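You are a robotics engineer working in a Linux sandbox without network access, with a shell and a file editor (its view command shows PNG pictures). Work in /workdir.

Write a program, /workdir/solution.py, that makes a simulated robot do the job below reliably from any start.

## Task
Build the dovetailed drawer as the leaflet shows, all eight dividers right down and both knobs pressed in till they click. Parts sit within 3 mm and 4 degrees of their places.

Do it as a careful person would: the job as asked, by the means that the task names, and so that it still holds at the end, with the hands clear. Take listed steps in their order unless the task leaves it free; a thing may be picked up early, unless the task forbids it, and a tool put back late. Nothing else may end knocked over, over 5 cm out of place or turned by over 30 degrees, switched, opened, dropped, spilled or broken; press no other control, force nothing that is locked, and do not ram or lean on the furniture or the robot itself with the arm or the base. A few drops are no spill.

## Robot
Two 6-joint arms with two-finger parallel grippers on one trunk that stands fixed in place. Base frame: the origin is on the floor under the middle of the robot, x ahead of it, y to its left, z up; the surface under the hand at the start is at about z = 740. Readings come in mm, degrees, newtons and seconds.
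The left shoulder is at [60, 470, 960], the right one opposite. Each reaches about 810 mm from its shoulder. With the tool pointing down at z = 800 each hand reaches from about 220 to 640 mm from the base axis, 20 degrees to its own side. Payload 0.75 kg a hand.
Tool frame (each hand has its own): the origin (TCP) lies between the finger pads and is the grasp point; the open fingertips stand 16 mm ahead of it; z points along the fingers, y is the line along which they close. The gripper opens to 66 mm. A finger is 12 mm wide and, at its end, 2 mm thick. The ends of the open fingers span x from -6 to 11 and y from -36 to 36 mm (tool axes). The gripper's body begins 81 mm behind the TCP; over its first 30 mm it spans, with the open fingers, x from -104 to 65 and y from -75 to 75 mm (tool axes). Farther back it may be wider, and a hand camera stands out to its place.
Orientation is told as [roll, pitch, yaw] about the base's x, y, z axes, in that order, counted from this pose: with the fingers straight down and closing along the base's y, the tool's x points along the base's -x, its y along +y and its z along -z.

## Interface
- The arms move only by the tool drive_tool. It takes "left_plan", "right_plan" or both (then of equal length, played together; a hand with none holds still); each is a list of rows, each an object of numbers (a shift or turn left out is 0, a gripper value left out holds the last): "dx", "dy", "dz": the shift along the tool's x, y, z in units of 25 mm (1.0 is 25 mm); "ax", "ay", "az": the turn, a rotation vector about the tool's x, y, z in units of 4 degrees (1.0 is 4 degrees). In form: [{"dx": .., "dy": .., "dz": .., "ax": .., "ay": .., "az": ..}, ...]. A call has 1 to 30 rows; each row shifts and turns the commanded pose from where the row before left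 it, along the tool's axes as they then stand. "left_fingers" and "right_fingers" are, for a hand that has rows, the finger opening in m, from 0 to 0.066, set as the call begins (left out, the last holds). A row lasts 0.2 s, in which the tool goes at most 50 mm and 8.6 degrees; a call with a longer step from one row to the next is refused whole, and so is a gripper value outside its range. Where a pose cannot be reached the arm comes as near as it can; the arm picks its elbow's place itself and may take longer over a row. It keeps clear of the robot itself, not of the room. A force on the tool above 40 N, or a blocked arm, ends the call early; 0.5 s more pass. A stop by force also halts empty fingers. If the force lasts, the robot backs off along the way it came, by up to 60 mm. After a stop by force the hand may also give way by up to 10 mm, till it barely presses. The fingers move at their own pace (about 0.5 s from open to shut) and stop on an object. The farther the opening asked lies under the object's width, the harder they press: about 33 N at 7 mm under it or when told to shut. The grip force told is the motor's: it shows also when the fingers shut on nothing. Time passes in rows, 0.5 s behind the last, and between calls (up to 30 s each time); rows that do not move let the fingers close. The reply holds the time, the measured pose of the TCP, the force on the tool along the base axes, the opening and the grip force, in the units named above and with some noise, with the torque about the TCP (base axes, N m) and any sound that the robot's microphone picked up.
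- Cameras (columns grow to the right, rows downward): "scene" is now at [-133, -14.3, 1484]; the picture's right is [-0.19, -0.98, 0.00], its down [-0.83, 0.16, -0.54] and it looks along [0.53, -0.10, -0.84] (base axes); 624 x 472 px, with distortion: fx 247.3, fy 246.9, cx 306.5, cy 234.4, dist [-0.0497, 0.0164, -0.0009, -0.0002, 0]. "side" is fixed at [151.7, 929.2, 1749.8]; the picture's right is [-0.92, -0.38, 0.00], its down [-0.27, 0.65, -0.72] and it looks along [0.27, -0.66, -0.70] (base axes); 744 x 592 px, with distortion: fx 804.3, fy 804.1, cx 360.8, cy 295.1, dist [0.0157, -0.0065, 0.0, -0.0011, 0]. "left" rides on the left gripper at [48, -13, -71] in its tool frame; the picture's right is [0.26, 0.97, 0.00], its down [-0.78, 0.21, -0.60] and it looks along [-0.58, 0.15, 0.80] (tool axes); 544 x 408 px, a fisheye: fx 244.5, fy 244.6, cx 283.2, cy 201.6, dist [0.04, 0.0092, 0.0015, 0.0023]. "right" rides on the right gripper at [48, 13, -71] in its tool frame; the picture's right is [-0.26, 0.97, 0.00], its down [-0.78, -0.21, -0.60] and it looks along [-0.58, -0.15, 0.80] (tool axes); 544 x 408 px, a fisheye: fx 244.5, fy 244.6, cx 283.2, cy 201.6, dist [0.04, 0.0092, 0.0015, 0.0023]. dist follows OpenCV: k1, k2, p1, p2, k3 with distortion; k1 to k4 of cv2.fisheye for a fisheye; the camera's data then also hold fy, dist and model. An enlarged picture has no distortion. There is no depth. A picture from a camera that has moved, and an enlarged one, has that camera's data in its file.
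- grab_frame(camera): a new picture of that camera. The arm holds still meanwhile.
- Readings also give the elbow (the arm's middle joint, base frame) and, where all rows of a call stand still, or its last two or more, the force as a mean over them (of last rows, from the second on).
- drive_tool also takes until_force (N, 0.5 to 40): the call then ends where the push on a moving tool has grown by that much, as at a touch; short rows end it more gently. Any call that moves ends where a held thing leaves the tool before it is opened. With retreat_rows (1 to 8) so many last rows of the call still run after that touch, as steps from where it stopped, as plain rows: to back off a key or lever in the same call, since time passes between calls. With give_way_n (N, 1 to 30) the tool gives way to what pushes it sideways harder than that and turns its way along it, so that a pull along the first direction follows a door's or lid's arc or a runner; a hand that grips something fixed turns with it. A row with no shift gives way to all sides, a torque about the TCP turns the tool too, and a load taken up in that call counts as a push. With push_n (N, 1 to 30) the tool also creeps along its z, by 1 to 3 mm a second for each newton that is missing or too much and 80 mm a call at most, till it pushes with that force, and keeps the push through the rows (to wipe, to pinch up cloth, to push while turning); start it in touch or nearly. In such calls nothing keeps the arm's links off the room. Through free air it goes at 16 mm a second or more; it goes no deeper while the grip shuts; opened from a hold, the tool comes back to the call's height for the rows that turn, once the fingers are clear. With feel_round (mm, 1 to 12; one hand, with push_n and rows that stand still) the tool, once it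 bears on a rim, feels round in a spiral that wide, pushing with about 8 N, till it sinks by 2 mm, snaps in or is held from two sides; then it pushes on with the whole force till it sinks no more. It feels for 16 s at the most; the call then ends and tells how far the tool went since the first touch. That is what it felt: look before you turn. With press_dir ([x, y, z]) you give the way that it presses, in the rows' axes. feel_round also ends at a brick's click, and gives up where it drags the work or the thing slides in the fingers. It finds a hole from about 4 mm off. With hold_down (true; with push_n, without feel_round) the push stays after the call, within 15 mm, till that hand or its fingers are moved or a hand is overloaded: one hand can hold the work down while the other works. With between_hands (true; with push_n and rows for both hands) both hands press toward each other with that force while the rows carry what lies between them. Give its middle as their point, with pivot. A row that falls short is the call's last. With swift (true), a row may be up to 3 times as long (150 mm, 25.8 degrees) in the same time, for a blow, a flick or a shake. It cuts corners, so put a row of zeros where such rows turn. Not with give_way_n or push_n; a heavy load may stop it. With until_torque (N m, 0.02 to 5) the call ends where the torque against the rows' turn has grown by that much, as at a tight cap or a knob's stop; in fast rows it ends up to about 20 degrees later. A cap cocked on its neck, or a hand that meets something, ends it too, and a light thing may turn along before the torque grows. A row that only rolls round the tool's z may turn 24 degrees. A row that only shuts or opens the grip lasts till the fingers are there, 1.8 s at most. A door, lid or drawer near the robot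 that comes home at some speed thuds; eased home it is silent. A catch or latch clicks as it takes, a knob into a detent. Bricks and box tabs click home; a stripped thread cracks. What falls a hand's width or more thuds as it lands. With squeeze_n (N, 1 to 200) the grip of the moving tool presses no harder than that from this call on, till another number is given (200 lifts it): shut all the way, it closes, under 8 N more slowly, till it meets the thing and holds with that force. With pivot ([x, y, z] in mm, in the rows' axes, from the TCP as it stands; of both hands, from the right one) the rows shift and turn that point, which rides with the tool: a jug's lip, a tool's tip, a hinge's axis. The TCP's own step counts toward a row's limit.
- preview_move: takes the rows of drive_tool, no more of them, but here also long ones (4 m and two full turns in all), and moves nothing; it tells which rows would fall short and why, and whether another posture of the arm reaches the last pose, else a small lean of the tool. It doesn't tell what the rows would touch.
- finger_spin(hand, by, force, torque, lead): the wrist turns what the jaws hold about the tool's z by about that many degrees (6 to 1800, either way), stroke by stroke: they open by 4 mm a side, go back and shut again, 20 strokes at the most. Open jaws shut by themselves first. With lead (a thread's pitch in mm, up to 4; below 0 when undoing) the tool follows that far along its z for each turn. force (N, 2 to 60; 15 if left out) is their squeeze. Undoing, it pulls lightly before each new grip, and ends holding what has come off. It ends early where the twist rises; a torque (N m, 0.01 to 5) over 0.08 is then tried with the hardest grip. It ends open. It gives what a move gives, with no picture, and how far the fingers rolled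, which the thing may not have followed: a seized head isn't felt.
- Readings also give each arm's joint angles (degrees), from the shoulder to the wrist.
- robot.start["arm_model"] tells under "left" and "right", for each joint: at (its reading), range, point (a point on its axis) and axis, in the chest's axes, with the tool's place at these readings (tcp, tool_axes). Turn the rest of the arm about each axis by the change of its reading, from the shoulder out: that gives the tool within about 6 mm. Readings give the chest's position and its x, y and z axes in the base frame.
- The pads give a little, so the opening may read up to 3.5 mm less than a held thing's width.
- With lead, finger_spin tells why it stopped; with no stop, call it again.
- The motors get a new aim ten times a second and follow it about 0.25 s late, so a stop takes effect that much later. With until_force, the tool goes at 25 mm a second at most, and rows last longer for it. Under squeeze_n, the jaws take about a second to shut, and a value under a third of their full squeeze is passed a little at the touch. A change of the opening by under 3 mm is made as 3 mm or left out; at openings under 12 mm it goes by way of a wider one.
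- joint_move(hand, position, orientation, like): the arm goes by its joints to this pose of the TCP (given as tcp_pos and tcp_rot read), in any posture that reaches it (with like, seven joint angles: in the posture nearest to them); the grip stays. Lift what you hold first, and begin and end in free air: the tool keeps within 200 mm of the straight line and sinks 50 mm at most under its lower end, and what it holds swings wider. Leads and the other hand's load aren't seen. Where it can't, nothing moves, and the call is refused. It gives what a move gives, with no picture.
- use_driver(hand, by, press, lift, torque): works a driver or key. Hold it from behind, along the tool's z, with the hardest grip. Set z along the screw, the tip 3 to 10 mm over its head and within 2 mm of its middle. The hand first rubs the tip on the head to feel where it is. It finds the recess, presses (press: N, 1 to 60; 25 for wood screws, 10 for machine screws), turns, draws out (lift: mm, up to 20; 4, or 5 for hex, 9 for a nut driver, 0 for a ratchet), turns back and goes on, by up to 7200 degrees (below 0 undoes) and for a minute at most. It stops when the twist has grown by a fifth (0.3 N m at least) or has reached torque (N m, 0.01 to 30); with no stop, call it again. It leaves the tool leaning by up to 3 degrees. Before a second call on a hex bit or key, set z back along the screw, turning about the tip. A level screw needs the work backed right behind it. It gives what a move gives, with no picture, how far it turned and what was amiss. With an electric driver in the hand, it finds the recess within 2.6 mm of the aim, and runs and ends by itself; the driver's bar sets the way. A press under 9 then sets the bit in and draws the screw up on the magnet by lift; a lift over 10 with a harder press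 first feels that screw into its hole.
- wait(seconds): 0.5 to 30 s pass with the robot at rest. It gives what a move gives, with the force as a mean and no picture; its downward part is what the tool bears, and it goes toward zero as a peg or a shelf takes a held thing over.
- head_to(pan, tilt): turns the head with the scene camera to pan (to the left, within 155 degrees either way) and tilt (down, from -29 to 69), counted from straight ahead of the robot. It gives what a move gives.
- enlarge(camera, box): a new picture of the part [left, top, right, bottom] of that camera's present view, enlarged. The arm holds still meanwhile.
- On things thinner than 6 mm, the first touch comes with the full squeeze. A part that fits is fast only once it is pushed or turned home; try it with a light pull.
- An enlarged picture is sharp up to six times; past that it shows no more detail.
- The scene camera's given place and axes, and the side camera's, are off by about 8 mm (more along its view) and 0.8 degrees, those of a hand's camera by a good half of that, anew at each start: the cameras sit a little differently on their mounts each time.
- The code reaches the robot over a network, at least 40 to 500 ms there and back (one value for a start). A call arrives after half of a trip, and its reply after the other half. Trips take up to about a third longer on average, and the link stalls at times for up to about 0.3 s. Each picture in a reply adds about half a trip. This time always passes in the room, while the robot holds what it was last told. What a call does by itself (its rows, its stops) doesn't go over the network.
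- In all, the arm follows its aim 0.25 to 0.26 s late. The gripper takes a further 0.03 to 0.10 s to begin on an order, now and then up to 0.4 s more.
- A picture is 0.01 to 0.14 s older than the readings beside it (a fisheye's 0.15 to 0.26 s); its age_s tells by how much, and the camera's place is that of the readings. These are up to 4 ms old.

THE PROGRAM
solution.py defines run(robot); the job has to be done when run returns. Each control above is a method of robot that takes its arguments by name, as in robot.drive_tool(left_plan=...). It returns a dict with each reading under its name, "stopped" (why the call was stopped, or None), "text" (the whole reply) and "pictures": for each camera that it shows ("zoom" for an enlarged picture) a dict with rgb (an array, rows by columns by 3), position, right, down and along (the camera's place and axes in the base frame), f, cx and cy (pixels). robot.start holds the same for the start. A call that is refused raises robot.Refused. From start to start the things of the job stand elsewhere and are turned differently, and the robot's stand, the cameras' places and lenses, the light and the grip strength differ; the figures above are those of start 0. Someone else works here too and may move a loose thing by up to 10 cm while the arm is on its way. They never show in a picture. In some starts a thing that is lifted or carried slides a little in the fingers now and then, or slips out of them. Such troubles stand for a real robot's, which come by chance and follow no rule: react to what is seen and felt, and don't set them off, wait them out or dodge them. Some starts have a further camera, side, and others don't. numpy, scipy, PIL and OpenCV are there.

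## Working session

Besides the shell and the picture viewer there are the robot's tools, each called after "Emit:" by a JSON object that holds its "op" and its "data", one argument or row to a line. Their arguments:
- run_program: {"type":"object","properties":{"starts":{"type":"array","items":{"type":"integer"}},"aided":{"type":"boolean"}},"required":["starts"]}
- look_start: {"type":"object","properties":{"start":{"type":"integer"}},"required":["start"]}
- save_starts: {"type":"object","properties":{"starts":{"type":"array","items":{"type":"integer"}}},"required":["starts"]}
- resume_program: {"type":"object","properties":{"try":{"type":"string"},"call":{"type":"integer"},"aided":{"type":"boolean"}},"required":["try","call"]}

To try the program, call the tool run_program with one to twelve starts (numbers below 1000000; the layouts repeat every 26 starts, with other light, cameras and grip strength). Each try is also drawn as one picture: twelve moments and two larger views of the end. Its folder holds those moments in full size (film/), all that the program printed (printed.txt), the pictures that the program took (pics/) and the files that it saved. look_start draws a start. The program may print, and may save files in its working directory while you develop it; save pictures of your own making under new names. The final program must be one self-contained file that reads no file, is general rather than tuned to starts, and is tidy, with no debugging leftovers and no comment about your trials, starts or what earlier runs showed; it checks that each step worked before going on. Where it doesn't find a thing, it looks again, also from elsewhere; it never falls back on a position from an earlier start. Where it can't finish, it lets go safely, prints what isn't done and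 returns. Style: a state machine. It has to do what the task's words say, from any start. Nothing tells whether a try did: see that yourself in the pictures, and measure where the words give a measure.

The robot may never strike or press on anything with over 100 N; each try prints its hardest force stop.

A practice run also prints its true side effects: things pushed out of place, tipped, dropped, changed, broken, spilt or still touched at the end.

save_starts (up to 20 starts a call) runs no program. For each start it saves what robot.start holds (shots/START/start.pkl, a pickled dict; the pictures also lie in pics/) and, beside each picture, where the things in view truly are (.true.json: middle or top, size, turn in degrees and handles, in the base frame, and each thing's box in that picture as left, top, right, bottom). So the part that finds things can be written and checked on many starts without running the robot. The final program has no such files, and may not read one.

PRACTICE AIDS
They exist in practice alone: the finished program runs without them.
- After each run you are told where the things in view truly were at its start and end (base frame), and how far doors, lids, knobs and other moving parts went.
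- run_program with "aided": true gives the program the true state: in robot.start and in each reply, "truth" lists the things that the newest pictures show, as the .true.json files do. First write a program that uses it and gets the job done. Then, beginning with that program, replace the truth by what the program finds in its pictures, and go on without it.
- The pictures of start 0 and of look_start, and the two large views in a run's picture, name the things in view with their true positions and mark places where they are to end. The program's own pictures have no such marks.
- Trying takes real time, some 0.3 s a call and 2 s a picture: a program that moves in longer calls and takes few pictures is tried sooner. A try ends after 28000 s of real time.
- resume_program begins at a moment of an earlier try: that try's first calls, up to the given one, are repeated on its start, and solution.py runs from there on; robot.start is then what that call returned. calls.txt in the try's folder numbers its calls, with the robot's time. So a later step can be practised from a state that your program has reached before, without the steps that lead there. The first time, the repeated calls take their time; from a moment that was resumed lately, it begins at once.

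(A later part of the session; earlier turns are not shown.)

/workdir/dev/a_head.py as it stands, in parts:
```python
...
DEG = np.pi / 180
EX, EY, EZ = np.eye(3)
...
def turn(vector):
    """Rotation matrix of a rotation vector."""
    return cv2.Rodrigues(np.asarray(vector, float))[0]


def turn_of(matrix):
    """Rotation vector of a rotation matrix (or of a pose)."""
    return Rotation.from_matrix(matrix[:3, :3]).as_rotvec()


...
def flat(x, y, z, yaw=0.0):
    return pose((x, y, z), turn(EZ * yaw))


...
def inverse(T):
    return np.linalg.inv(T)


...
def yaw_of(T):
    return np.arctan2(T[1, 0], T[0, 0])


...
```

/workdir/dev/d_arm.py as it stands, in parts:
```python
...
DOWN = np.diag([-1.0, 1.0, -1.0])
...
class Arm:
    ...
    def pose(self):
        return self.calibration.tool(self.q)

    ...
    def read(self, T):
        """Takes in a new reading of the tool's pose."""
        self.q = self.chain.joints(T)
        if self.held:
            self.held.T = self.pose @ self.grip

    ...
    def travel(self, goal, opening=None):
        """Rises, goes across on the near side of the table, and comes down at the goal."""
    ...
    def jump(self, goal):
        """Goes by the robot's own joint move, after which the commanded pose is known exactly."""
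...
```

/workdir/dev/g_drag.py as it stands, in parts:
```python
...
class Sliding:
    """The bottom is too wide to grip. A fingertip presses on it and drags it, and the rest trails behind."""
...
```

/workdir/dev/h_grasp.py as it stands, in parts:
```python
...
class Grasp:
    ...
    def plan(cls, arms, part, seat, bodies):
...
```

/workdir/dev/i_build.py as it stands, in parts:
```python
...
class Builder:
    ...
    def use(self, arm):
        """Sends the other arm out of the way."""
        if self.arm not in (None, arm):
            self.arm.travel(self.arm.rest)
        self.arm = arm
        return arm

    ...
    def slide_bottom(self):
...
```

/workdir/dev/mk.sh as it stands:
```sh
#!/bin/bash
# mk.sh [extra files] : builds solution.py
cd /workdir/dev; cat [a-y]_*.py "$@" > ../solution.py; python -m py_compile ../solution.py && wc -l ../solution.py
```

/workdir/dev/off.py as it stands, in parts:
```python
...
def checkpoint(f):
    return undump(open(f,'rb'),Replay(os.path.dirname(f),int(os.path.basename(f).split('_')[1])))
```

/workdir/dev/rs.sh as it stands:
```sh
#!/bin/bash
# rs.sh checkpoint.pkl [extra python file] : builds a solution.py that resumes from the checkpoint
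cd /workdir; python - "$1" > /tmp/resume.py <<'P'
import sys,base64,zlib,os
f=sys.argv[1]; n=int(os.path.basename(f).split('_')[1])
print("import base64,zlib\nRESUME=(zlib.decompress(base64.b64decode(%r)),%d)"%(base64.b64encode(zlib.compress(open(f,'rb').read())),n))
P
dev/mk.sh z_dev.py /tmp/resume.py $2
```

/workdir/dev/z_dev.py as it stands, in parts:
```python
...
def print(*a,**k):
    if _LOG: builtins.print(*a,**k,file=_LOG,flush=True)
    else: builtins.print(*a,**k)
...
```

Emit:
{"op": "run_program", "data": {
  "starts": [0,2,3,4,5,6]
}}

```text
start 0: the program ran to its end; ended at 411 s after 209 calls; force stops 0; side effects: none; picture: runs/031_start0/film.png
truly, at the start (base frame, mm): oak drawer bottom middle [594.0, -27.0, 745.0], turned -17.0 degrees; dovetailed side middle [572.0, 128.0, 768.0], turned -108.0 degrees; dovetailed side middle [576.0, -176.0, 768.0], turned 85.0 degrees; ash back board middle [518.0, 373.0, 768.0], turned -25.0 degrees; walnut face board middle [606.0, -478.0, 768.0], turned -169.0 degrees; long divider middle [526.0, 263.0, 767.0], turned 0.0 degrees; long divider middle [526.0, 228.0, 767.0], turned 0.0 degrees; long divider middle [525.0, 193.0, 767.0], turned 0.0 degrees; short divider middle [563.0, -266.0, 767.0], turned -2.0 degrees; short divider middle [562.0, -301.0, 767.0], turned -2.0 degrees; short divider middle [561.0, -336.0, 767.0], turned -2.0 degrees; short divider middle [560.0, -371.0, 767.0], turned -2.0 degrees; short divider middle [559.0, -406.0, 767.0], turned -2.0 degrees; turned knob middle [714.0, -283.0, 760.0], turned -72.0 degrees; turned knob middle [732.0, -340.0, 760.0], turned -72.0 degrees; wide grooved holder middle [561.0, -336.0, 749.0], turned -92.0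 degrees
truly, at the end (base frame, mm): oak drawer bottom middle [383.0, -13.0, 745.0], turned 0.0 degrees; dovetailed side middle [262.0, -13.0, 768.0], turned 0.0 degrees; dovetailed side middle [504.0, -12.0, 768.0], turned -180.0 degrees; ash back board middle [383.0, 71.0, 768.0], turned -180.0 degrees; walnut face board middle [384.0, -97.0, 768.0], turned 0.0 degrees; long divider middle [526.0, 263.0, 767.0], turned 0.0 degrees; long divider middle [526.0, 228.0, 767.0], turned 0.0 degrees; long divider middle [525.0, 193.0, 767.0], turned 0.0 degrees; short divider middle [563.0, -266.0, 767.0], turned -2.0 degrees; short divider middle [562.0, -301.0, 767.0], turned -2.0 degrees; short divider middle [561.0, -336.0, 767.0], turned -2.0 degrees; short divider middle [560.0, -371.0, 767.0], turned -2.0 degrees; short divider middle [559.0, -406.0, 767.0], turned -2.0 degrees; turned knob middle [714.0, -283.0, 760.0], turned -72.0 degrees; turned knob middle [732.0, -340.0, 760.0], turned -72.0 degrees; wide grooved holder middle [561.0, -336.0, 749.0], turned -92.0 degrees
END real 395 left 10 []

start 2: the program ran to its end; ended at 448 s after 243 calls; force stops 0; side effects: none; picture: runs/031_start2/film.png
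truly, at the start (base frame, mm): oak drawer bottom middle [516.0, -18.0, 745.0], turned -25.0 degrees; dovetailed side middle [486.0, 143.0, 768.0], turned -85.0 degrees; dovetailed side middle [556.0, -177.0, 768.0], turned 102.0 degrees; ash back board middle [538.0, 375.0, 768.0], turned -2.0 degrees; walnut face board middle [524.0, -502.0, 768.0], turned 172.0 degrees; long divider middle [447.0, 299.0, 767.0], turned -8.0 degrees; long divider middle [442.0, 265.0, 767.0], turned -8.0 degrees; long divider middle [437.0, 230.0, 767.0], turned -8.0 degrees; short divider middle [484.0, -269.0, 767.0], turned 12.0 degrees; short divider middle [492.0, -303.0, 767.0], turned 12.0 degrees; short divider middle [499.0, -338.0, 767.0], turned 12.0 degrees; short divider middle [506.0, -372.0, 767.0], turned 12.0 degrees; short divider middle [513.0, -406.0, 767.0], turned 12.0 degrees; turned knob middle [770.0, -309.0, 760.0], turned -88.0 degrees; turned knob middle [772.0, -369.0, 760.0], turned -88.0 degrees; narrow grooved holder middle [442.0, 265.0, 749.0], turned -98.0 degrees
truly, at the end (base frame, mm): oak drawer bottom middle [376.0, -12.0, 745.0], turned 0.0 degrees; dovetailed side middle [255.0, -11.0, 768.0], turned 0.0 degrees; dovetailed side middle [497.0, -13.0, 768.0], turned 180.0 degrees; ash back board middle [376.0, 71.0, 768.0], turned 180.0 degrees; walnut face board middle [376.0, -96.0, 768.0], turned 0.0 degrees; long divider middle [447.0, 299.0, 767.0], turned -8.0 degrees; long divider middle [442.0, 265.0, 767.0], turned -8.0 degrees; long divider middle [437.0, 230.0, 767.0], turned -8.0 degrees; short divider middle [484.0, -269.0, 767.0], turned 12.0 degrees; short divider middle [492.0, -303.0, 767.0], turned 12.0 degrees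; short divider middle [499.0, -338.0, 767.0], turned 12.0 degrees; short divider middle [506.0, -372.0, 767.0], turned 12.0 degrees; short divider middle [513.0, -406.0, 767.0], turned 12.0 degrees; turned knob middle [770.0, -309.0, 760.0], turned -88.0 degrees; turned knob middle [772.0, -369.0, 760.0], turned -88.0 degrees; wide grooved holder middle [499.0, -338.0, 749.0], turned -78.0 degrees
END real 442 left 10 [('the near side', 1)]

start 3: the program ran to its end; ended at 1174 s after 726 calls; force stops 1, the hardest at 40 N; side effects: none; picture: runs/031_start3/film.png
truly, at the start (base frame, mm): oak drawer bottom middle [451.0, 14.0, 745.0], turned 51.0 degrees; dovetailed side middle [591.0, 219.0, 768.0], turned -86.0 degrees; dovetailed side middle [472.0, -167.0, 768.0], turned 93.0 degrees; ash back board middle [581.0, 496.0, 768.0], turned 127.0 degrees; walnut face board middle [500.0, -448.0, 768.0], turned -174.0 degrees; long divider middle [585.0, 339.0, 767.0], turned 2.0 degrees; long divider middle [586.0, 304.0, 767.0], turned 2.0 degrees; long divider middle [588.0, 269.0, 767.0], turned 2.0 degrees; short divider middle [447.0, -229.0, 767.0], turned 2.0 degrees; short divider middle [448.0, -264.0, 767.0], turned 2.0 degrees; short divider middle [449.0, -299.0, 767.0], turned 2.0 degrees; short divider middle [450.0, -334.0, 767.0], turned 2.0 degrees; short divider middle [451.0, -369.0, 767.0], turned 2.0 degrees; turned knob middle [581.0, -279.0, 760.0], turned -91.0 degrees; turned knob middle [580.0, -339.0, 760.0], turned -91.0 degrees; wide grooved holder middle [449.0, -299.0, 749.0], turned -88.0 degrees
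truly, at the end (base frame, mm): oak drawer bottom middle [337.0, -7.0, 745.0], turned -6.0 degrees; dovetailed side middle [210.0, 4.0, 768.0], turned -5.0 degrees; dovetailed side middle [457.0, -19.0, 768.0], turned 174.0 degrees; ash back board middle [581.0, 496.0, 768.0], turned 127.0 degrees; walnut face board middle [500.0, -448.0, 768.0], turned -174.0 degrees; long divider middle [585.0, 339.0, 767.0], turned 2.0 degrees; long divider middle [586.0, 304.0, 767.0], turned 2.0 degrees; long divider middle [588.0, 269.0, 767.0], turned 2.0 degrees; short divider middle [447.0, -229.0, 767.0], turned 2.0 degrees; short divider middle [448.0, -264.0, 767.0], turned 2.0 degrees; short divider middle [449.0, -299.0, 767.0], turned 2.0 degrees; short divider middle [450.0, -334.0, 767.0], turned 2.0 degrees; short divider middle [451.0, -369.0, 767.0], turned 2.0 degrees; turned knob middle [581.0, -279.0, 760.0], turned -91.0 degrees; turned knob middle [580.0, -339.0, 760.0], turned -91.0 degrees; wide grooved holder middle [449.0, -299.0, 749.0], turned -88.0 degrees
END real 992 left 13 [('the far side', 1), ('the near side', 11)]

start 4: the program ran to its end; ended at 361 s after 193 calls; force stops 0; side effects: none; picture: runs/031_start4/film.png
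truly, at the start (base frame, mm): oak drawer bottom middle [408.0, -9.0, 745.0], turned 180.0 degrees; dovetailed side middle [427.0, 128.0, 768.0], turned -89.0 degrees; dovetailed side middle [403.0, -183.0, 768.0], turned 92.0 degrees; ash back board middle [605.0, 465.0, 768.0], turned -49.0 degrees; walnut face board middle [639.0, -476.0, 768.0], turned -168.0 degrees; long divider middle [555.0, 281.0, 767.0], turned -8.0 degrees; long divider middle [550.0, 247.0, 767.0], turned -8.0 degrees; long divider middle [545.0, 212.0, 767.0], turned -8.0 degrees; short divider middle [456.0, -262.0, 767.0], turned -1.0 degrees; short divider middle [455.0, -297.0, 767.0], turned -1.0 degrees; short divider middle [454.0, -332.0, 767.0], turned -1.0 degrees; short divider middle [453.0, -367.0, 767.0], turned -1.0 degrees; short divider middle [452.0, -402.0, 767.0], turned -1.0 degrees; turned knob middle [592.0, -275.0, 760.0], turned -75.0 degrees; turned knob middle [608.0, -333.0, 760.0], turned -75.0 degrees; wide grooved holder middle [454.0, -332.0, 749.0], turned -91.0 degrees
truly, at the end (base frame, mm): oak drawer bottom middle [379.0, -25.0, 745.0], turned -179.0 degrees; dovetailed side middle [257.0, -26.0, 768.0], turned 1.0 degrees; dovetailed side middle [500.0, -23.0, 768.0], turned -179.0 degrees; ash back board middle [377.0, 58.0, 768.0], turned -179.0 degrees; walnut face board middle [381.0, -109.0, 768.0], turned 1.0 degrees; long divider middle [555.0, 281.0, 767.0], turned -8.0 degrees; long divider middle [550.0, 247.0, 767.0], turned -8.0 degrees; long divider middle [545.0, 212.0, 767.0], turned -8.0 degrees; short divider middle [456.0, -262.0, 767.0], turned -1.0 degrees; short divider middle [455.0, -297.0, 767.0], turned -1.0 degrees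; short divider middle [454.0, -332.0, 767.0], turned -1.0 degrees; short divider middle [453.0, -367.0, 767.0], turned -1.0 degrees; short divider middle [452.0, -402.0, 767.0], turned -1.0 degrees; turned knob middle [592.0, -275.0, 760.0], turned -75.0 degrees; turned knob middle [608.0, -333.0, 760.0], turned -75.0 degrees; wide grooved holder middle [454.0, -332.0, 749.0], turned -91.0 degrees
END real 393 left 10 [('the face', 1)]

start 5: the program ran to its end; ended at 301 s after 170 calls; force stops 0; side effects: none; picture: runs/031_start5/film.png
truly, at the start (base frame, mm): oak drawer bottom middle [477.0, -13.0, 745.0], turned 100.0 degrees; dovetailed side middle [471.0, 149.0, 768.0], turned -93.0 degrees; dovetailed side middle [563.0, -174.0, 768.0], turned 85.0 degrees; ash back board middle [601.0, 362.0, 768.0], turned 6.0 degrees; walnut face board middle [537.0, -479.0, 768.0], turned -177.0 degrees; long divider middle [487.0, 296.0, 767.0], turned 4.0 degrees; long divider middle [489.0, 262.0, 767.0], turned 4.0 degrees; long divider middle [491.0, 227.0, 767.0], turned 4.0 degrees; short divider middle [367.0, -265.0, 767.0], turned 8.0 degrees; short divider middle [372.0, -299.0, 767.0], turned 8.0 degrees; short divider middle [376.0, -334.0, 767.0], turned 8.0 degrees; short divider middle [381.0, -369.0, 767.0], turned 8.0 degrees; short divider middle [386.0, -403.0, 767.0], turned 8.0 degrees; turned knob middle [520.0, -246.0, 760.0], turned -84.0 degrees; turned knob middle [526.0, -306.0, 760.0], turned -84.0 degrees; wide grooved holder middle [376.0, -334.0, 749.0], turned -82.0 degrees
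truly, at the end (base frame, mm): oak drawer bottom middle [362.0, -20.0, 745.0], turned 177.0 degrees; dovetailed side middle [251.0, -16.0, 757.0], turned -3.0 degrees; dovetailed side middle [483.0, -26.0, 768.0], turned 177.0 degrees; ash back board middle [601.0, 362.0, 768.0], turned 6.0 degrees; walnut face board middle [537.0, -479.0, 768.0], turned -177.0 degrees; long divider middle [487.0, 296.0, 767.0], turned 4.0 degrees; long divider middle [489.0, 262.0, 767.0], turned 4.0 degrees; long divider middle [491.0, 227.0, 767.0], turned 4.0 degrees; short divider middle [366.0, -266.0, 767.0], turned 8.0 degrees; short divider middle [371.0, -301.0, 767.0], turned 8.0 degrees; short divider middle [377.0, -335.0, 767.0], turned 8.0 degrees; short divider middle [382.0, -370.0, 767.0], turned 8.0 degrees; short divider middle [387.0, -405.0, 767.0], turned 8.0 degrees; turned knob middle [520.0, -246.0, 760.0], turned -84.0 degrees; turned knob middle [526.0, -306.0, 760.0], turned -84.0 degrees; wide grooved holder middle [376.0, -335.0, 749.0], turned -82.0 degrees
END real 290 left 13 [('the near side', 11)]

start 6: the program ran to its end; ended at 492 s after 197 calls; force stops 0; side effects: none; picture: runs/031_start6/film.png
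truly, at the start (base frame, mm): oak drawer bottom middle [409.0, 55.0, 745.0], turned 50.0 degrees; dovetailed side middle [484.0, 240.0, 768.0], turned -94.0 degrees; dovetailed side middle [516.0, -124.0, 768.0], turned 93.0 degrees; ash back board middle [694.0, 521.0, 768.0], turned 7.0 degrees; walnut face board middle [637.0, -390.0, 768.0], turned 166.0 degrees; long divider middle [486.0, 416.0, 767.0], turned -6.0 degrees; long divider middle [482.0, 381.0, 767.0], turned -6.0 degrees; long divider middle [478.0, 346.0, 767.0], turned -6.0 degrees; short divider middle [492.0, -169.0, 767.0], turned -3.0 degrees; short divider middle [490.0, -204.0, 767.0], turned -3.0 degrees; short divider middle [488.0, -239.0, 767.0], turned -3.0 degrees; short divider middle [486.0, -274.0, 767.0], turned -3.0 degrees; short divider middle [484.0, -309.0, 767.0], turned -3.0 degrees; turned knob middle [716.0, -212.0, 760.0], turned -51.0 degrees; turned knob middle [753.0, -259.0, 760.0], turned -51.0 degrees; wide grooved holder middle [488.0, -239.0, 749.0], turned -93.0 degrees
truly, at the end (base frame, mm): oak drawer bottom middle [361.0, 6.0, 745.0], turned 2.0 degrees; dovetailed side middle [483.0, 9.0, 768.0], turned -179.0 degrees; dovetailed side middle [249.0, 4.0, 757.0], turned 1.0 degrees; ash back board middle [676.0, 518.0, 768.0], turned 8.0 degrees; walnut face board middle [637.0, -390.0, 768.0], turned 166.0 degrees; long divider middle [486.0, 416.0, 767.0], turned -6.0 degrees; long divider middle [482.0, 381.0, 767.0], turned -6.0 degrees; long divider middle [478.0, 346.0, 767.0], turned -6.0 degrees; short divider middle [492.0, -169.0, 767.0], turned -3.0 degrees; short divider middle [490.0, -204.0, 767.0], turned -3.0 degrees; short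 divider middle [488.0, -239.0, 767.0], turned -3.0 degrees; short divider middle [486.0, -274.0, 767.0], turned -3.0 degrees; short divider middle [484.0, -309.0, 767.0], turned -3.0 degrees; turned knob middle [716.0, -212.0, 760.0], turned -51.0 degrees; turned knob middle [753.0, -259.0, 760.0], turned -51.0 degrees; narrow grooved holder middle [482.0, 381.0, 749.0], turned -96.0 degrees
END real 498 left 12 [('the near side', 1), ('the back', 11)]
```

```bash
cd /workdir; for s in 2 5 6; do echo == $s; n=$(grep -n "stand_side the near" runs/031_start$s/log.txt | head -1 | cut -d: -f1); sed -n "$((n+3)),$((n+24))p" runs/031_start$s/log.txt | cut -c1-150 | sed 's/t=.*//' ; done; grep -h checked runs/031_start[04]/log.txt
```

```text
== 2
  move 85 l 6 miss [ 1.2 -2.3  0.6 -0.1 -0.2 -0.2] F [-5.0 15.0  2.0] w 11.3  off [ 2.4 -9.6  3.5  0.2 -0.1 -0.2]
  move 86 l 7 miss [-0.6 -0.7  0.8 -0.1 -0.1  0.2] F [-6.0 15.0  2.0] w 11.3  off [  0.8 -11.6   3.7   0.1  -0.1   0.2]
  move 87 l 4 miss [-0.8 -0.7  3.1 -0.1  0.0  0.2] F [-6.0 16.0  5.0] w 11.3  off [  0.7 -10.8   1.0  -0.0  -0.1   0.2]
[87] release the near side 
  move 89 l 6 miss [-0.7  1.0 -0.2  0.1 -0.0  0.3] F [-1.0  1.0 -6.0] w 34.2 
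[89] check the near side 
  look 89 corr [ 0.7  0.1 -0.7  0.1 -0.1  0.1] sup 0.84 0.77 part 0.80/619  2s
checked the near side [  0.9 -11.4  -0.0   0.0   0.0   0.2] [-0.0 -0.0]  -> push_wall
[91] push_wall the near side 
  move 92 l 6 miss [-0.8 -0.1  0.3 -0.2  0.1  0.2] F [  6.0 -11.0  -4.0] w 66.1 
  look 93 corr [ 0.1 -0.1  0.2 -0.1  0.0 -0.1] sup 0.80 0.82 part 0.79/636  2s
  move 96 l 7 miss [-0.2 -1.0  1.6 -0.2  0.0 -0.1] F [ 1.0 -4.0  5.0] w 66.1 
  move 97 l 4 miss [-0.1 -0.6 12.1 -0.2  0.0 -0.1] F [ 0.0 -3.0  4.0] w 66.1 
  move 98 l 16 miss [-7.4  0.3  8.4  0.2 -0.1 -0.2] F [-5.0 11.0  2.0] w 66.1 
  move 99 l 5 miss [-5.1  0.7  7.3 -0.1 -0.2 -0.1] F [  5.0 -16.0  -6.0] w 66.1 
  move 100 l 8 miss [-7.2 -1.1  6.8  0.2  0.0 -0.3] F [-1.0  1.0 -6.0] w 66.1 
[100] check the near side 
  look 100 corr [-0.2  0.1  0.1 -0.0 -0.1 -0.0] sup 0.83 0.78 part 0.78/640  2s
checked the near side [ 0.6 -3.2  0.0  0.0  0.0 -0.1] [ 0.0  0.0]  -> push_wall
[102] push_wall the near side 
  move 104 l 40 miss [-5.6  0.7  9.0 -0.1 -0.2 -0.1] F [-5.0 12.0  1.0] w 66.1 
  look 105 corr [-1.4 -0.3  0.1 -0.1 -0.3  0.1] sup 0.78 0.81 part 0.80/637  2s
== 5
  move 103 l 6 miss [-0.6 -0.5 -0.1  0.1  0.2 -0.1] F [-4.0 11.0  2.0] w 11.4  off [  0.4 -11.8   2.9  -0.2   0.1  -0.1]
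  move 104 l 4 miss [-0.7 -1.9  3.6 -0.2  0.2 -0.2] F [-5.0 11.0  8.0] w 11.4  off [  2.1 -10.8   1.7  -0.2  -0.2  -0.2]
[104] release the near side 
  move 106 l 6 miss [-0.4 -0.6 -0.5  0.1  0.0 -0.1] F [-0.0  2.0 -6.0] w 34.2 
[106] check the near side 
  look 106 corr [ 0.4 -0.2 -0.2  0.1  0.1 -0.1] sup 0.59 0.76 part 0.68/666  2s
checked the near side [  1.9 -10.1   0.0   0.0   0.0  -0.3] [ 0.0  0.0]  -> push_wall
[108] push_wall the near side 
  move 109 l 6 miss [ 0.3 -1.6 -0.4 -0.2 -0.0  0.1] F [-4.0 14.0  0.0] w 65.9 
  look 110 corr [ 0.2  0.1 -0.3  0.1 -0.2 -0.1] sup 0.60 0.74 part 0.69/640  2s
  move 113 l 6 miss [ 1.1  0.9  9.2 -0.1 -0.1 -0.1] F [ 0.0 -1.0  3.0] w 65.9 
  move 114 l 4 miss [ 1.1  1.1 20.8 -0.0 -0.0 -0.1] F [ 0.0  1.0  3.0] w 65.9 
  move 115 l 15 miss [ 0.5 -1.6 20.4 -0.1 -0.3 -0.2] F [-5.0 15.0  2.0] w 65.9 
  move 116 l 4 miss [ 1.1 -2.3 19.6 -0.1 -0.3  0.0] F [  6.0 -16.0  -4.0] w 65.9 
  move 117 l 8 miss [ 0.6 -1.5 20.1  0.1 -0.1 -0.0] F [-0.0  2.0 -6.0] w 65.9 
[117] check the near side 
  look 117 FAILED the short is not where it should be
the near side: the short is not where it should be
[119] recover the near side 
  move 120 l 4 miss [ 0.5 -2.6 19.0 -0.1  0.0 -0.0] F [-2.0  2.0 -7.0] w 65.9 
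[121] survey the near side 
  move 122 l 27 miss [-0.8 -0.0  1.1  0.1 -0.1 -0.2] F [-7.0 -4.0 -6.0] w 65.9 
== 6
  move 104 r 6 miss [ 0.3  0.5  1.4  0.2  0.1  0.1] F [ -4.0 -10.0   2.0] w 11.4  off [ -0.7 -10.7   4.3  -0.1   0.2   0.1]
  move 105 r 7 miss [ 0.3 -0.3  0.1  0.0 -0.1 -0.1] F [ -4.0 -14.0   2.0] w 11.4  off [  0.3 -10.6   3.0   0.1   0.0  -0.1]
  move 106 r 4 miss [ 0.0  0.3  2.2  0.1 -0.2 -0.1] F [-4.0 -9.0  5.0] w 11.4  off [-0.4 -9.8  0.1  0.2  0.1 -0.1]
[106] release the near side 
  move 108 r 5 miss [ 0.8  0.7  1.8 -0.1 -0.1 -0.1] F [ 0.0  0.0 -5.0] w 34.2 
[108] check the near side 
  look 108 corr [ 0.1  0.1 -0.3 -0.1  0.3  0.0] sup 0.75 0.77 part 0.76/726  3s
checked the near side [-0.8 -9.7  0.0  0.0  0.0 -0.1] [ 0.0  0.0]  -> push_wall
[110] push_wall the near side 
  move 112 r 41 miss [ 0.0 -0.1 -0.1 -0.2 -0.1  0.1] F [ 3.0 14.0 -3.0] w 66.0 
  look 113 corr [-0.1 -0.4  0.5  0.1  0.5  0.1] sup 0.83 0.76 part 0.79/532  3s
  move 116 r 7 miss [-0.3 -0.3 22.3  0.2  0.2 -0.3] F [ 0.0  2.0  3.0] w 66.0 
  move 117 r 4 miss [-0.4 -0.6 33.9  0.1  0.2 -0.3] F [ 1.0  2.0  4.0] w 66.0 
  move 118 r 16 miss [-0.6  2.8 35.0  0.2  0.1  0.3] F [-4.0 -9.0  1.0] w 66.0 
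  move 119 r 4 miss [-0.4  2.0 35.9 -0.0  0.1  0.2] F [ 6.0 14.0 -4.0] w 66.0 
  move 120 r 8 miss [-0.9  2.2 35.8  0.4  0.1  0.3] F [ 0.0 -1.0 -6.0] w 66.0 
[120] check the near side 
  look 120 FAILED the side is not where it should be
the near side: the side is not where it should be
[122] recover the near side 
  move 123 r 6 miss [ 0.8  2.8 35.6 -0.0 -0.0 -0.1] F [ 0.0 -1.0 -6.0] w 66.0 
[124] survey the near side 
checked the far side [ -0.3 -10.7   0.0   0.0   0.0   0.1] [ 0.0  0.0]  -> push_wall
checked the far side [ 0.0  1.0  0.0  0.0  0.0 -0.0] [ 0.0  0.0]  -> None
checked the near side [ 0.7 -9.8  0.0  0.0  0.0 -0.3] [ 0.0  0.0]  -> push_wall
checked the near side [ 1.0 -1.3 -0.0  0.0  0.0  0.9] [-0.0 -0.0]  -> push_wall
checked the near side [ 1.0 -1.1  0.0  0.0  0.0  0.9] [ 0.0  0.0]  -> push_wall
checked the near side [ 0.7 -0.9  0.0  0.0  0.0  0.8] [ 0.0  0.0]  -> None
checked the back [-0.7 -0.5  1.6 -0.1  0.7  0.0] [ 2.9  0.2]  -> press_down
checked the back [ 0.3 -2.2  0.6 -0.0 -0.0  0.1] [ 0.5  0.6]  -> None
checked the face [ 0.5 -0.9  0.1 -0.3 -0.1  0.0] [-0.1  0.2] slack 1.1 -> None
checked the far side [ -0.5 -10.1  -0.0   0.0   0.0   0.3] [-0.0 -0.0]  -> push_wall
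checked the far side [-0.1  0.4  0.0  0.0  0.0 -0.0] [ 0.0  0.0]  -> None
checked the near side [  1.6 -10.2   0.0   0.0   0.0   0.1] [ 0.0  0.0]  -> push_wall
checked the near side [ 1.7 -0.6  0.0  0.0  0.0  0.8] [ 0.0  0.0]  -> None
checked the back [ 0.1 -0.7  0.5  0.1  0.0  0.0] [ 0.5  0.4]  -> None
checked the face [ 0.5 -0.4 -0.3  0.0  0.1  0.0] [-0.1 -0.5] slack 0.7 -> None
```

```bash
cd /workdir; sed -n 115,119p runs/031_start6/calls.txt | cut -c1-300; grep -n "^the\|STOP" runs/031_start3/log.txt | cut -c1-170 | head -14; grep -n "^the" runs/031_start[245]/log.txt | cut -c1-150 | head -6;  n=$(grep -n "stand_side the near" runs/031_start3/log.txt | head -1 | cut -d: -f1); sed -n "$((n+1)),$((n+9))p" runs/031_start3/log.txt | cut -c1-150; grep "checked the far" runs/031_start[2356]/log.txt | cut -c1-120
cat > /tmp/x.py <<'P'
def PATCH(b,state):
    R=b.rig.robot
    for arm in b.rig.arms:
        b.use(arm)
        T0=flat(300,0,960)@pose(axes=turn(EZ*np.pi/2)@DOWN)
        arm.travel(T0,66); arm.jump(T0)
        first=True
        for yaw in (90,-90,0,180):
          for tilt in (0,):
            out=[]
            for x in (200,220,240,260,280,300,320):
                G=lambda z:pose((x,0,z+16),turn(EZ*yaw*DEG)@DOWN)
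                Ts=[arm.aim,G(900)]+[G(z) for z in range(828,744,-3)]
                rows=[]
                for A,B in zip(Ts,Ts[1:]):
                    s=inverse(A)@B; rows.append(dict(zip(("dx","dy","dz","ax","ay","az"),np.r_[s[:3,3]/25,turn_of(s)/(4*DEG)].tolist())))
                r=R.r.preview_move(**{arm.hand+'_plan':rows}); R.n+=1
                if first: print({k:v for k,v in r.items() if k!='pictures'}); first=False
                print(arm.hand,yaw,x,r['text'][:230].replace('\n',' | '))
    return None
P
dev/rs.sh runs/031_start6/ck_0000_begin.pkl /tmp/x.py; ls runs/031_start6/ck_* | head -3
```

```text
115 267.0 s enlarge
116 269.6 s drive_tool
117 270.9 s drive_tool
118 275.3 s drive_tool
119 277.4 s drive_tool
8:   STOP 14 stopped in row 21 (left hand): the force on the tool passed its limit at 40 N (the readings are from after the stop); the commanded pose is now the measured 
9:the far side: the bottom is not where it should be
127:the near side: it is not at its seat
188:the near side: it is not at its seat
249:the near side: it is not at its seat
310:the near side: it is not at its seat
371:the near side: it is not at its seat
431:the near side: it is not at its seat
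492:the near side: it is not at its seat
552:the near side: it is not at its seat
614:the near side: it is not at its seat
675:the near side: it is not at its seat
735:the near side: it is not at its seat
runs/031_start2/log.txt:112:the near side: it is not at its seat
runs/031_start4/log.txt:150:the face: it stands on the tails
runs/031_start5/log.txt:97:the near side: the short is not where it should be
runs/031_start5/log.txt:102:the near side: no side is to be seen
runs/031_start5/log.txt:106:the near side: no side is to be seen
runs/031_start5/log.txt:110:the near side: no side is to be seen
  move 98 l 8 miss [-2.2  0.4 21.4 -0.3  0.2  0.2] F [-2.0  4.0  3.0] w 11.3  off [  0.1 -18.4  30.5  -0.2  -0.3   0.2]
  look 98 corr [ 0.9  0.3 -1.0  0.1  0.0 -0.1] sup 0.74 0.76 part 0.68/458 grip [-0.0  0.0  0.2  0.1  0.2 -0.0]  off [ -0.2 -17.7  29.3  -0.1  -0.4   
  move 101 l 6 miss [-0.9 -2.0 16.3 -0.6 -0.0 -0.1] F [-4.0 12.0  2.0] w 11.3  off [  2.6 -11.6  19.5   0.1  -0.6  -0.1]
  move 102 l 7 miss [ 0.5 -1.0 14.6 -0.3 -0.1 -0.1] F [-4.0 13.0  2.0] w 11.3  off [  1.2 -10.3  17.7   0.1  -0.3  -0.1]
  move 103 l 7 miss [-0.3 -0.6 15.1 -0.2 -0.1 -0.0] F [-5.0 13.0  2.0] w 11.3  off [  0.8 -11.1  18.2   0.1  -0.2  -0.0]
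  move 104 l 7 miss [ 0.6 -0.2 15.2  0.1 -0.2 -0.0] F [-4.0 11.0  2.0] w 11.3  off [  0.1 -10.2  18.2   0.1   0.1  -0.0]
  move 105 l 7 miss [-0.1  1.1 15.5 -0.2  0.1  0.0] F [-4.0 11.0  2.0] w 11.3  off [ -0.9 -11.2  18.5  -0.1  -0.2   0.0]
  move 106 l 4 miss [-0.1 -0.1 15.4 -0.2  0.1  0.0] F [-3.0 10.0  2.0] w 11.3  off [  0.3 -10.1  13.5  -0.1  -0.2   0.0]
[106] release the near side t=233 real=227
runs/031_start2/log.txt:checked the far side [  0.7 -12.6   0.0   0.0   0.0  -0.3] [ 0.0  0.0]  -> push_wall
runs/031_start2/log.txt:checked the far side [ 0.6 -0.7  0.0  0.0  0.0  0.8] [ 0.0  0.0]  -> None
runs/031_start3/log.txt:checked the far side [  0.2 -10.3   0.0   0.0   0.0  -0.1] [ 0.0  0.0]  -> push_wall
runs/031_start3/log.txt:checked the far side [-0.0  1.4  0.0  0.0  0.0 -0.0] [ 0.0  0.0]  -> None
runs/031_start5/log.txt:checked the far side [ 0.3 -8.7  0.0  0.0  0.0  0.2] [ 0.0  0.0]  -> push_wall
runs/031_start5/log.txt:checked the far side [ 0.1  0.7  0.0  0.0  0.0  0.0] [ 0.0  0.0]  -> None
runs/031_start6/log.txt:checked the far side [ -0.5 -11.6  -0.0   0.0   0.0   0.1] [-0.0 -0.0]  -> push_wall
runs/031_start6/log.txt:checked the far side [-0.4 -0.5  0.0  0.0  0.0 -0.8] [ 0.0  0.0]  -> None
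1965 ../solution.py
runs/031_start6/ck_0000_begin.pkl
runs/031_start6/ck_0002_survey.pkl
runs/031_start6/ck_0007_slide_bottom.pkl
```

Emit:
{"op": "resume_program", "data": {
  "try": "031_start6",
  "call": 0
}}

```text
refused: call: 1 to 197 in that try
```

```bash
cd /workdir; sed -n 1,14p runs/031_start3/log.txt | cut -c1-260; d=$(ls -d runs/* | tail -1); echo $d; grep -v "^  move" $d/log.txt | head -12 | cut -c1-900
```

```text
[0] begin the far side t=0 real=0
[2] survey the far side t=4 real=3
[7] slide_bottom the far side t=6 real=23
  move 8 l 27 miss [ 0.4  0.1  1.2 -0.1  0.1  0.2] F [-9.0 15.0  1.0] w 0.0 
  look 8 corr [ 24.1 -10.0  12.8   3.2   4.6  -0.4] sup 0.74 0.70  3s
  move 11 l 4 miss [ 0.6  1.1  0.1  0.2  0.1 -0.1] F [ 2.0 -3.0  4.0] w 0.0 
  move 12 l 3 miss [ 2.3 -1.1 12.3 -0.5 -0.4  0.0] F [-5.0 10.0 17.0] w 0.0 
   STOP 14 stopped in row 21 (left hand): the force on the tool passed its limit at 40 N (the readings are from after the stop); the commanded pose is now the measured one
the far side: the bottom is not where it should be
[17] recover the far side t=38 real=45
  move 18 l 1 miss [ 0.2 -0.6  1.5  0.1 -0.0  0.0] F [-0.0  2.0 -6.0] w 0.0 
[19] survey the far side t=41 real=47
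  move 20 l 23 miss [ 0.6  0.1  0.6 -0.0 -0.5 -0.2] F [-6.0 -4.0 -5.0] w 0.0 
[23] slide_bottom the far side t=46 real=65
runs/031_start6
[0] begin the far side t=0 real=0
[2] survey the far side t=5 real=3
[7] slide_bottom the far side t=7 real=23
  look 8 corr [ 8.0 -0.2  0.1  2.0 -2.2 -2.8] sup 0.76 0.74  3s
[17] slide_bottom the far side t=42 real=48
  look 19 corr [13.8  0.0  1.7 -0.8  2.4 -3.1] sup 0.70 0.73  4s
[28] slide_bottom the far side t=73 real=73
  look 29 corr [ 1.0 -3.8 -0.1 -0.1 -0.2 -0.2] sup 0.67 0.62  3s
[38] slide_bottom the far side t=90 real=87
  look 39 corr [ 0.2  0.7 -0.9 -0.1 -0.0 -0.0] sup 0.71 0.78  3s
[48] slide_bottom the far side t=107 real=101
[48] choose the far side t=107 real=102
```

```bash
cd /workdir; dev/rs.sh runs/031_start6/ck_0002_survey.pkl /tmp/x.py
```

```text
1965 ../solution.py
```

Emit:
{"op": "resume_program", "data": {
  "try": "031_start6",
  "call": 2
}}

```text
start 6: the program ran to its end; ended at 61 s after 63 calls; force stops 0; side effects: none; picture: runs/032_start6/film.png
truly, at the start (base frame, mm): oak drawer bottom middle [409.0, 55.0, 745.0], turned 50.0 degrees; dovetailed side middle [484.0, 240.0, 768.0], turned -94.0 degrees; dovetailed side middle [516.0, -124.0, 768.0], turned 93.0 degrees; ash back board middle [694.0, 521.0, 768.0], turned 7.0 degrees; walnut face board middle [637.0, -390.0, 768.0], turned 166.0 degrees; long divider middle [486.0, 416.0, 767.0], turned -6.0 degrees; long divider middle [482.0, 381.0, 767.0], turned -6.0 degrees; long divider middle [478.0, 346.0, 767.0], turned -6.0 degrees; short divider middle [492.0, -169.0, 767.0], turned -3.0 degrees; short divider middle [490.0, -204.0, 767.0], turned -3.0 degrees; short divider middle [488.0, -239.0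, 767.0], turned -3.0 degrees; short divider middle [486.0, -274.0, 767.0], turned -3.0 degrees; short divider middle [484.0, -309.0, 767.0], turned -3.0 degrees; turned knob middle [716.0, -212.0, 760.0], turned -51.0 degrees; turned knob middle [753.0, -259.0, 760.0], turned -51.0 degrees; wide grooved holder middle [488.0, -239.0, 749.0], turned -93.0 degrees
truly, at the end (base frame, mm): oak drawer bottom middle [409.0, 55.0, 745.0], turned 50.0 degrees; dovetailed side middle [484.0, 240.0, 768.0], turned -94.0 degrees; dovetailed side middle [516.0, -124.0, 768.0], turned 93.0 degrees; ash back board middle [694.0, 521.0, 768.0], turned 7.0 degrees; walnut face board middle [637.0, -390.0, 768.0], turned 166.0 degrees; long divider middle [486.0, 416.0, 767.0], turned -6.0 degrees; long divider middle [482.0, 381.0, 767.0], turned -6.0 degrees; long divider middle [478.0, 346.0, 767.0], turned -6.0 degrees; short divider middle [492.0, -169.0, 767.0], turned -3.0 degrees; short divider middle [490.0, -204.0, 767.0], turned -3.0 degrees; short divider middle [488.0, -239.0, 767.0], turned -3.0 degrees; short divider middle [486.0, -274.0, 767.0], turned -3.0 degrees; short divider middle [484.0, -309.0, 767.0], turned -3.0 degrees; turned knob middle [716.0, -212.0, 760.0], turned -51.0 degrees; turned knob middle [753.0, -259.0, 760.0], turned -51.0 degrees; wide grooved holder middle [488.0, -239.0, 749.0], turned -93.0 degrees
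END real 36 left 14 []
```

View /workdir/runs/031_start3/L_0008.jpg

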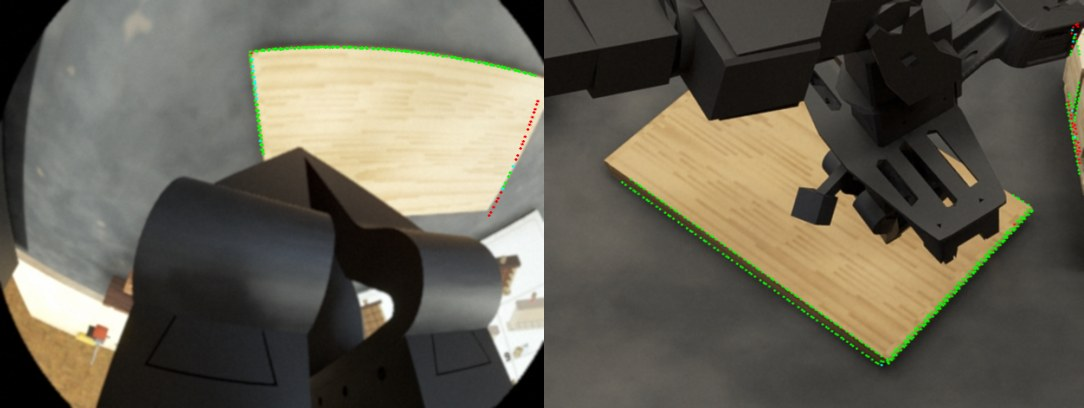

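```bash
cd /workdir; grep -v "^  move" runs/032_start6/log.txt | head -1 | cut -c1-900;  grep "^left\|^right" runs/032_start6/log.txt | cut -c1-200 | awk 'NR<=3'; grep "^left\|^right" runs/032_start6/log.txt | sed -E 's/^(left|right) ([-0-9]+) ([0-9]+) [^0-9]*([0-9]*).*/\1 \2 \3 \4/' | awk '{printf "%s%s", ($3==200? "\n"$1" yaw "$2": ":""), $3">"$4"  "}'
```

```text
{'stopped': None, 'text': "left hand would fall short: row 2, 3, 4, 5, 6, 7, 8, 9, 10, 11, 12, 13, 14, 15, 16, 17, 18, 19, 20, 21, 22, 23, 24, 25, 26, 27, 28, 29 (row 2: the arm would meet the robot's body; short by 11.0 mm and 0.0 degrees; no clear posture reaches the last pose from here)", 'left hand would fall short': "row 2, 3, 4, 5, 6, 7, 8, 9, 10, 11, 12, 13, 14, 15, 16, 17, 18, 19, 20, 21, 22, 23, 24, 25, 26, 27, 28, 29 (row 2: the arm would meet the robot's body; short by 11.0 mm and 0.0 degrees; no clear posture reaches the last pose from here)"}
left 90 200 left hand would fall short: row 2, 3, 4, 5, 6, 7, 8, 9, 10, 11, 12, 13, 14, 15, 16, 17, 18, 19, 20, 21, 22, 23, 24, 25, 26, 27, 28, 29 (row 2: the arm would meet the robot's body; short by
left 90 220 left hand would fall short: row 7, 8, 9, 10, 11, 12, 13, 14, 15, 16, 17, 18, 19, 20, 21, 22, 23, 24, 25, 26, 27, 28, 29 (row 7: the arm would meet the robot's body; short by 4.0 mm and 0.0
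left 90 240 every row is in reach

left yaw 90: 200>2  220>7  240>  260>  280>  300>  320>  
left yaw -90: 200>1  220>1  240>1  260>1  280>1  300>1  320>1  
left yaw 0: 200>20  220>29  240>  260>  280>  300>  320>  
left yaw 180: 200>1  220>1  240>1  260>1  280>1  300>1  320>1  
right yaw 90: 200>2  220>7  240>  260>  280>  300>  320>  
right yaw -90: 200>1  220>1  240>1  260>1  280>1  300>1  320>1  
right yaw 0: 200>20  220>  240>  260>  280>  300>  320>  
right yaw 180: 200>20  220>  240>  260>  280>  300>  320>  
```

```bash
cd /workdir; grep "^\[" runs/031_start3/log.txt | head -12 | cut -c1-60 | tr '\n' ';'; cat > /tmp/a.py <<'P'
exec(open('/workdir/dev/off.py').read())
for s in (0,2,3,4,5,6):
  for f in sorted(glob.glob(f'/workdir/runs/031_start{s}/ck_*slide_bottom.pkl')):
    b=checkpoint(f).__self__; S=Sliding(b.bench); d=S.plan()
    print(s,os.path.basename(f)[3:7],b.bench.bottom.T[:2,3].round(),'yaw %.0f cost %.1f best %.1f'%(yaw_of(b.bench.bottom.T)/DEG,S.cost,S.best), '' if d is None else (d[0][:2].round(),d[1][:2].round(),d[2][:2,3].round(),round(yaw_of(d[2])/DEG)))
P
python /tmp/a.py
```

```text
[0] begin the far side t=0 real=0;[2] survey the far side t=4 real=3;[7] slide_bottom the far side t=6 real=23;[17] recover the far side t=38 real=45;[19] survey the far side t=41 real=47;[23] slide_bottom the far side t=46 real=65;[34] slide_bottom the far side t=81 real=90;[45] slide_bottom the far side t=106 real=109;[45] choose the far side t=106 real=109;[45] reach the far side t=106 real=109;[51] take the far side t=126 real=123;[57] bring the far side t=136 real=133;0 0007 [593.00 -35.00] yaw -17 cost 526.9 best 3.7 (array([ 515.00,   52.00]), array([ 358.00,   57.00]), array([456.00,  -6.00]), -2)
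0 0017 [469.00  -7.00] yaw -2 cost 108.4 best 1.7 (array([369.00,  -4.00]), array([265.00, -16.00]), array([365.00, -17.00]), 0)
0 0027 [372.00 -14.00] yaw -1 cost 0.6 best 0.4 
2 0007 [526.00 -10.00] yaw -25 cost 282.8 best 2.4 (array([ 460.00,   86.00]), array([ 265.00,   52.00]), array([366.00,  -7.00]), 1)
2 0017 [383.00  -2.00] yaw -1 cost 3.4 best 1.1 (array([283.00,  -0.00]), array([265.00, -11.00]), array([365.00, -11.00]), 0)
2 0027 [380.00  -5.00] yaw -1 cost 2.3 best 1.1 
3 0007 [ 468.00    8.00] yaw 50 cost 176.5 best 4.4 (array([358.00, -31.00]), array([ 279.00,  142.00]), array([ 394.00,  123.00]), 21)
3 0023 [ 467.00    8.00] yaw -130 cost 175.3 best 4.1 (array([ 449.00, -107.00]), array([277.00, -18.00]), array([ 353.00,   71.00]), -161)
3 0034 [ 367.00   68.00] yaw -159 cost 15.7 best 2.3 (array([ 439.00,  160.00]), array([ 463.00,   28.00]), array([366.00, -36.00]), -177)
3 0045 [354.00 -11.00] yaw 174 cost 2.3 best 1.3 
4 0007 [405.00  -4.00] yaw -0 cost 16.1 best 1.3 (array([405.00,  -4.00]), array([365.00, -13.00]), array([365.00, -13.00]), 0)
4 0017 [381.00 -11.00] yaw -1 cost 2.7 best 1.1 (array([281.00, -10.00]), array([265.00, -14.00]), array([365.00, -14.00]), 0)
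4 0027 [372.00 -16.00] yaw 0 cost 0.5 best 0.4 
5 0007 [493.00  -7.00] yaw 100 cost 353.1 best 15.4 (array([ 475.00,   91.00]), array([ 285.00,   11.00]), array([344.00, -69.00]), 126)
5 0017 [ 329.00 -103.00] yaw 131 cost 271.7 best 11.1 (array([ 440.00, -139.00]), array([ 472.00,    8.00]), array([356.00,  -5.00]), 156)
5 0028 [357.00 -13.00] yaw 155 cost 17.9 best 3.0 (array([ 423.00, -109.00]), array([481.00, -58.00]), array([ 396.00,   22.00]), 168)
5 0038 [ 391.00   22.00] yaw 167 cost 12.2 best 1.5 (array([ 307.00,  103.00]), array([ 266.00,   43.00]), array([365.00, -19.00]), 179)
5 0049 [379.00 -14.00] yaw 177 cost 2.2 best 1.1 
6 0007 [ 421.00   60.00] yaw 51 cost 105.5 best 5.9 (array([ 437.00,  176.00]), array([ 583.00,  129.00]), array([ 519.00,   31.00]), 26)
6 0017 [ 510.00   32.00] yaw 28 cost 237.4 best 3.4 (array([451.00, -68.00]), array([269.00, -50.00]), array([ 364.00,   18.00]), 5)
6 0028 [ 384.00   10.00] yaw 3 cost 5.4 best 1.8 (array([ 284.00,    4.00]), array([ 265.00,   11.00]), array([ 365.00,   15.00]), 2)
6 0038 [ 383.00   11.00] yaw 3 cost 5.2 best 1.7 (array([486.00, -43.00]), array([467.00, -42.00]), array([ 365.00,   15.00]), 2)
6 0048 [ 375.00   11.00] yaw 2 cost 2.5 best 1.6 
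```

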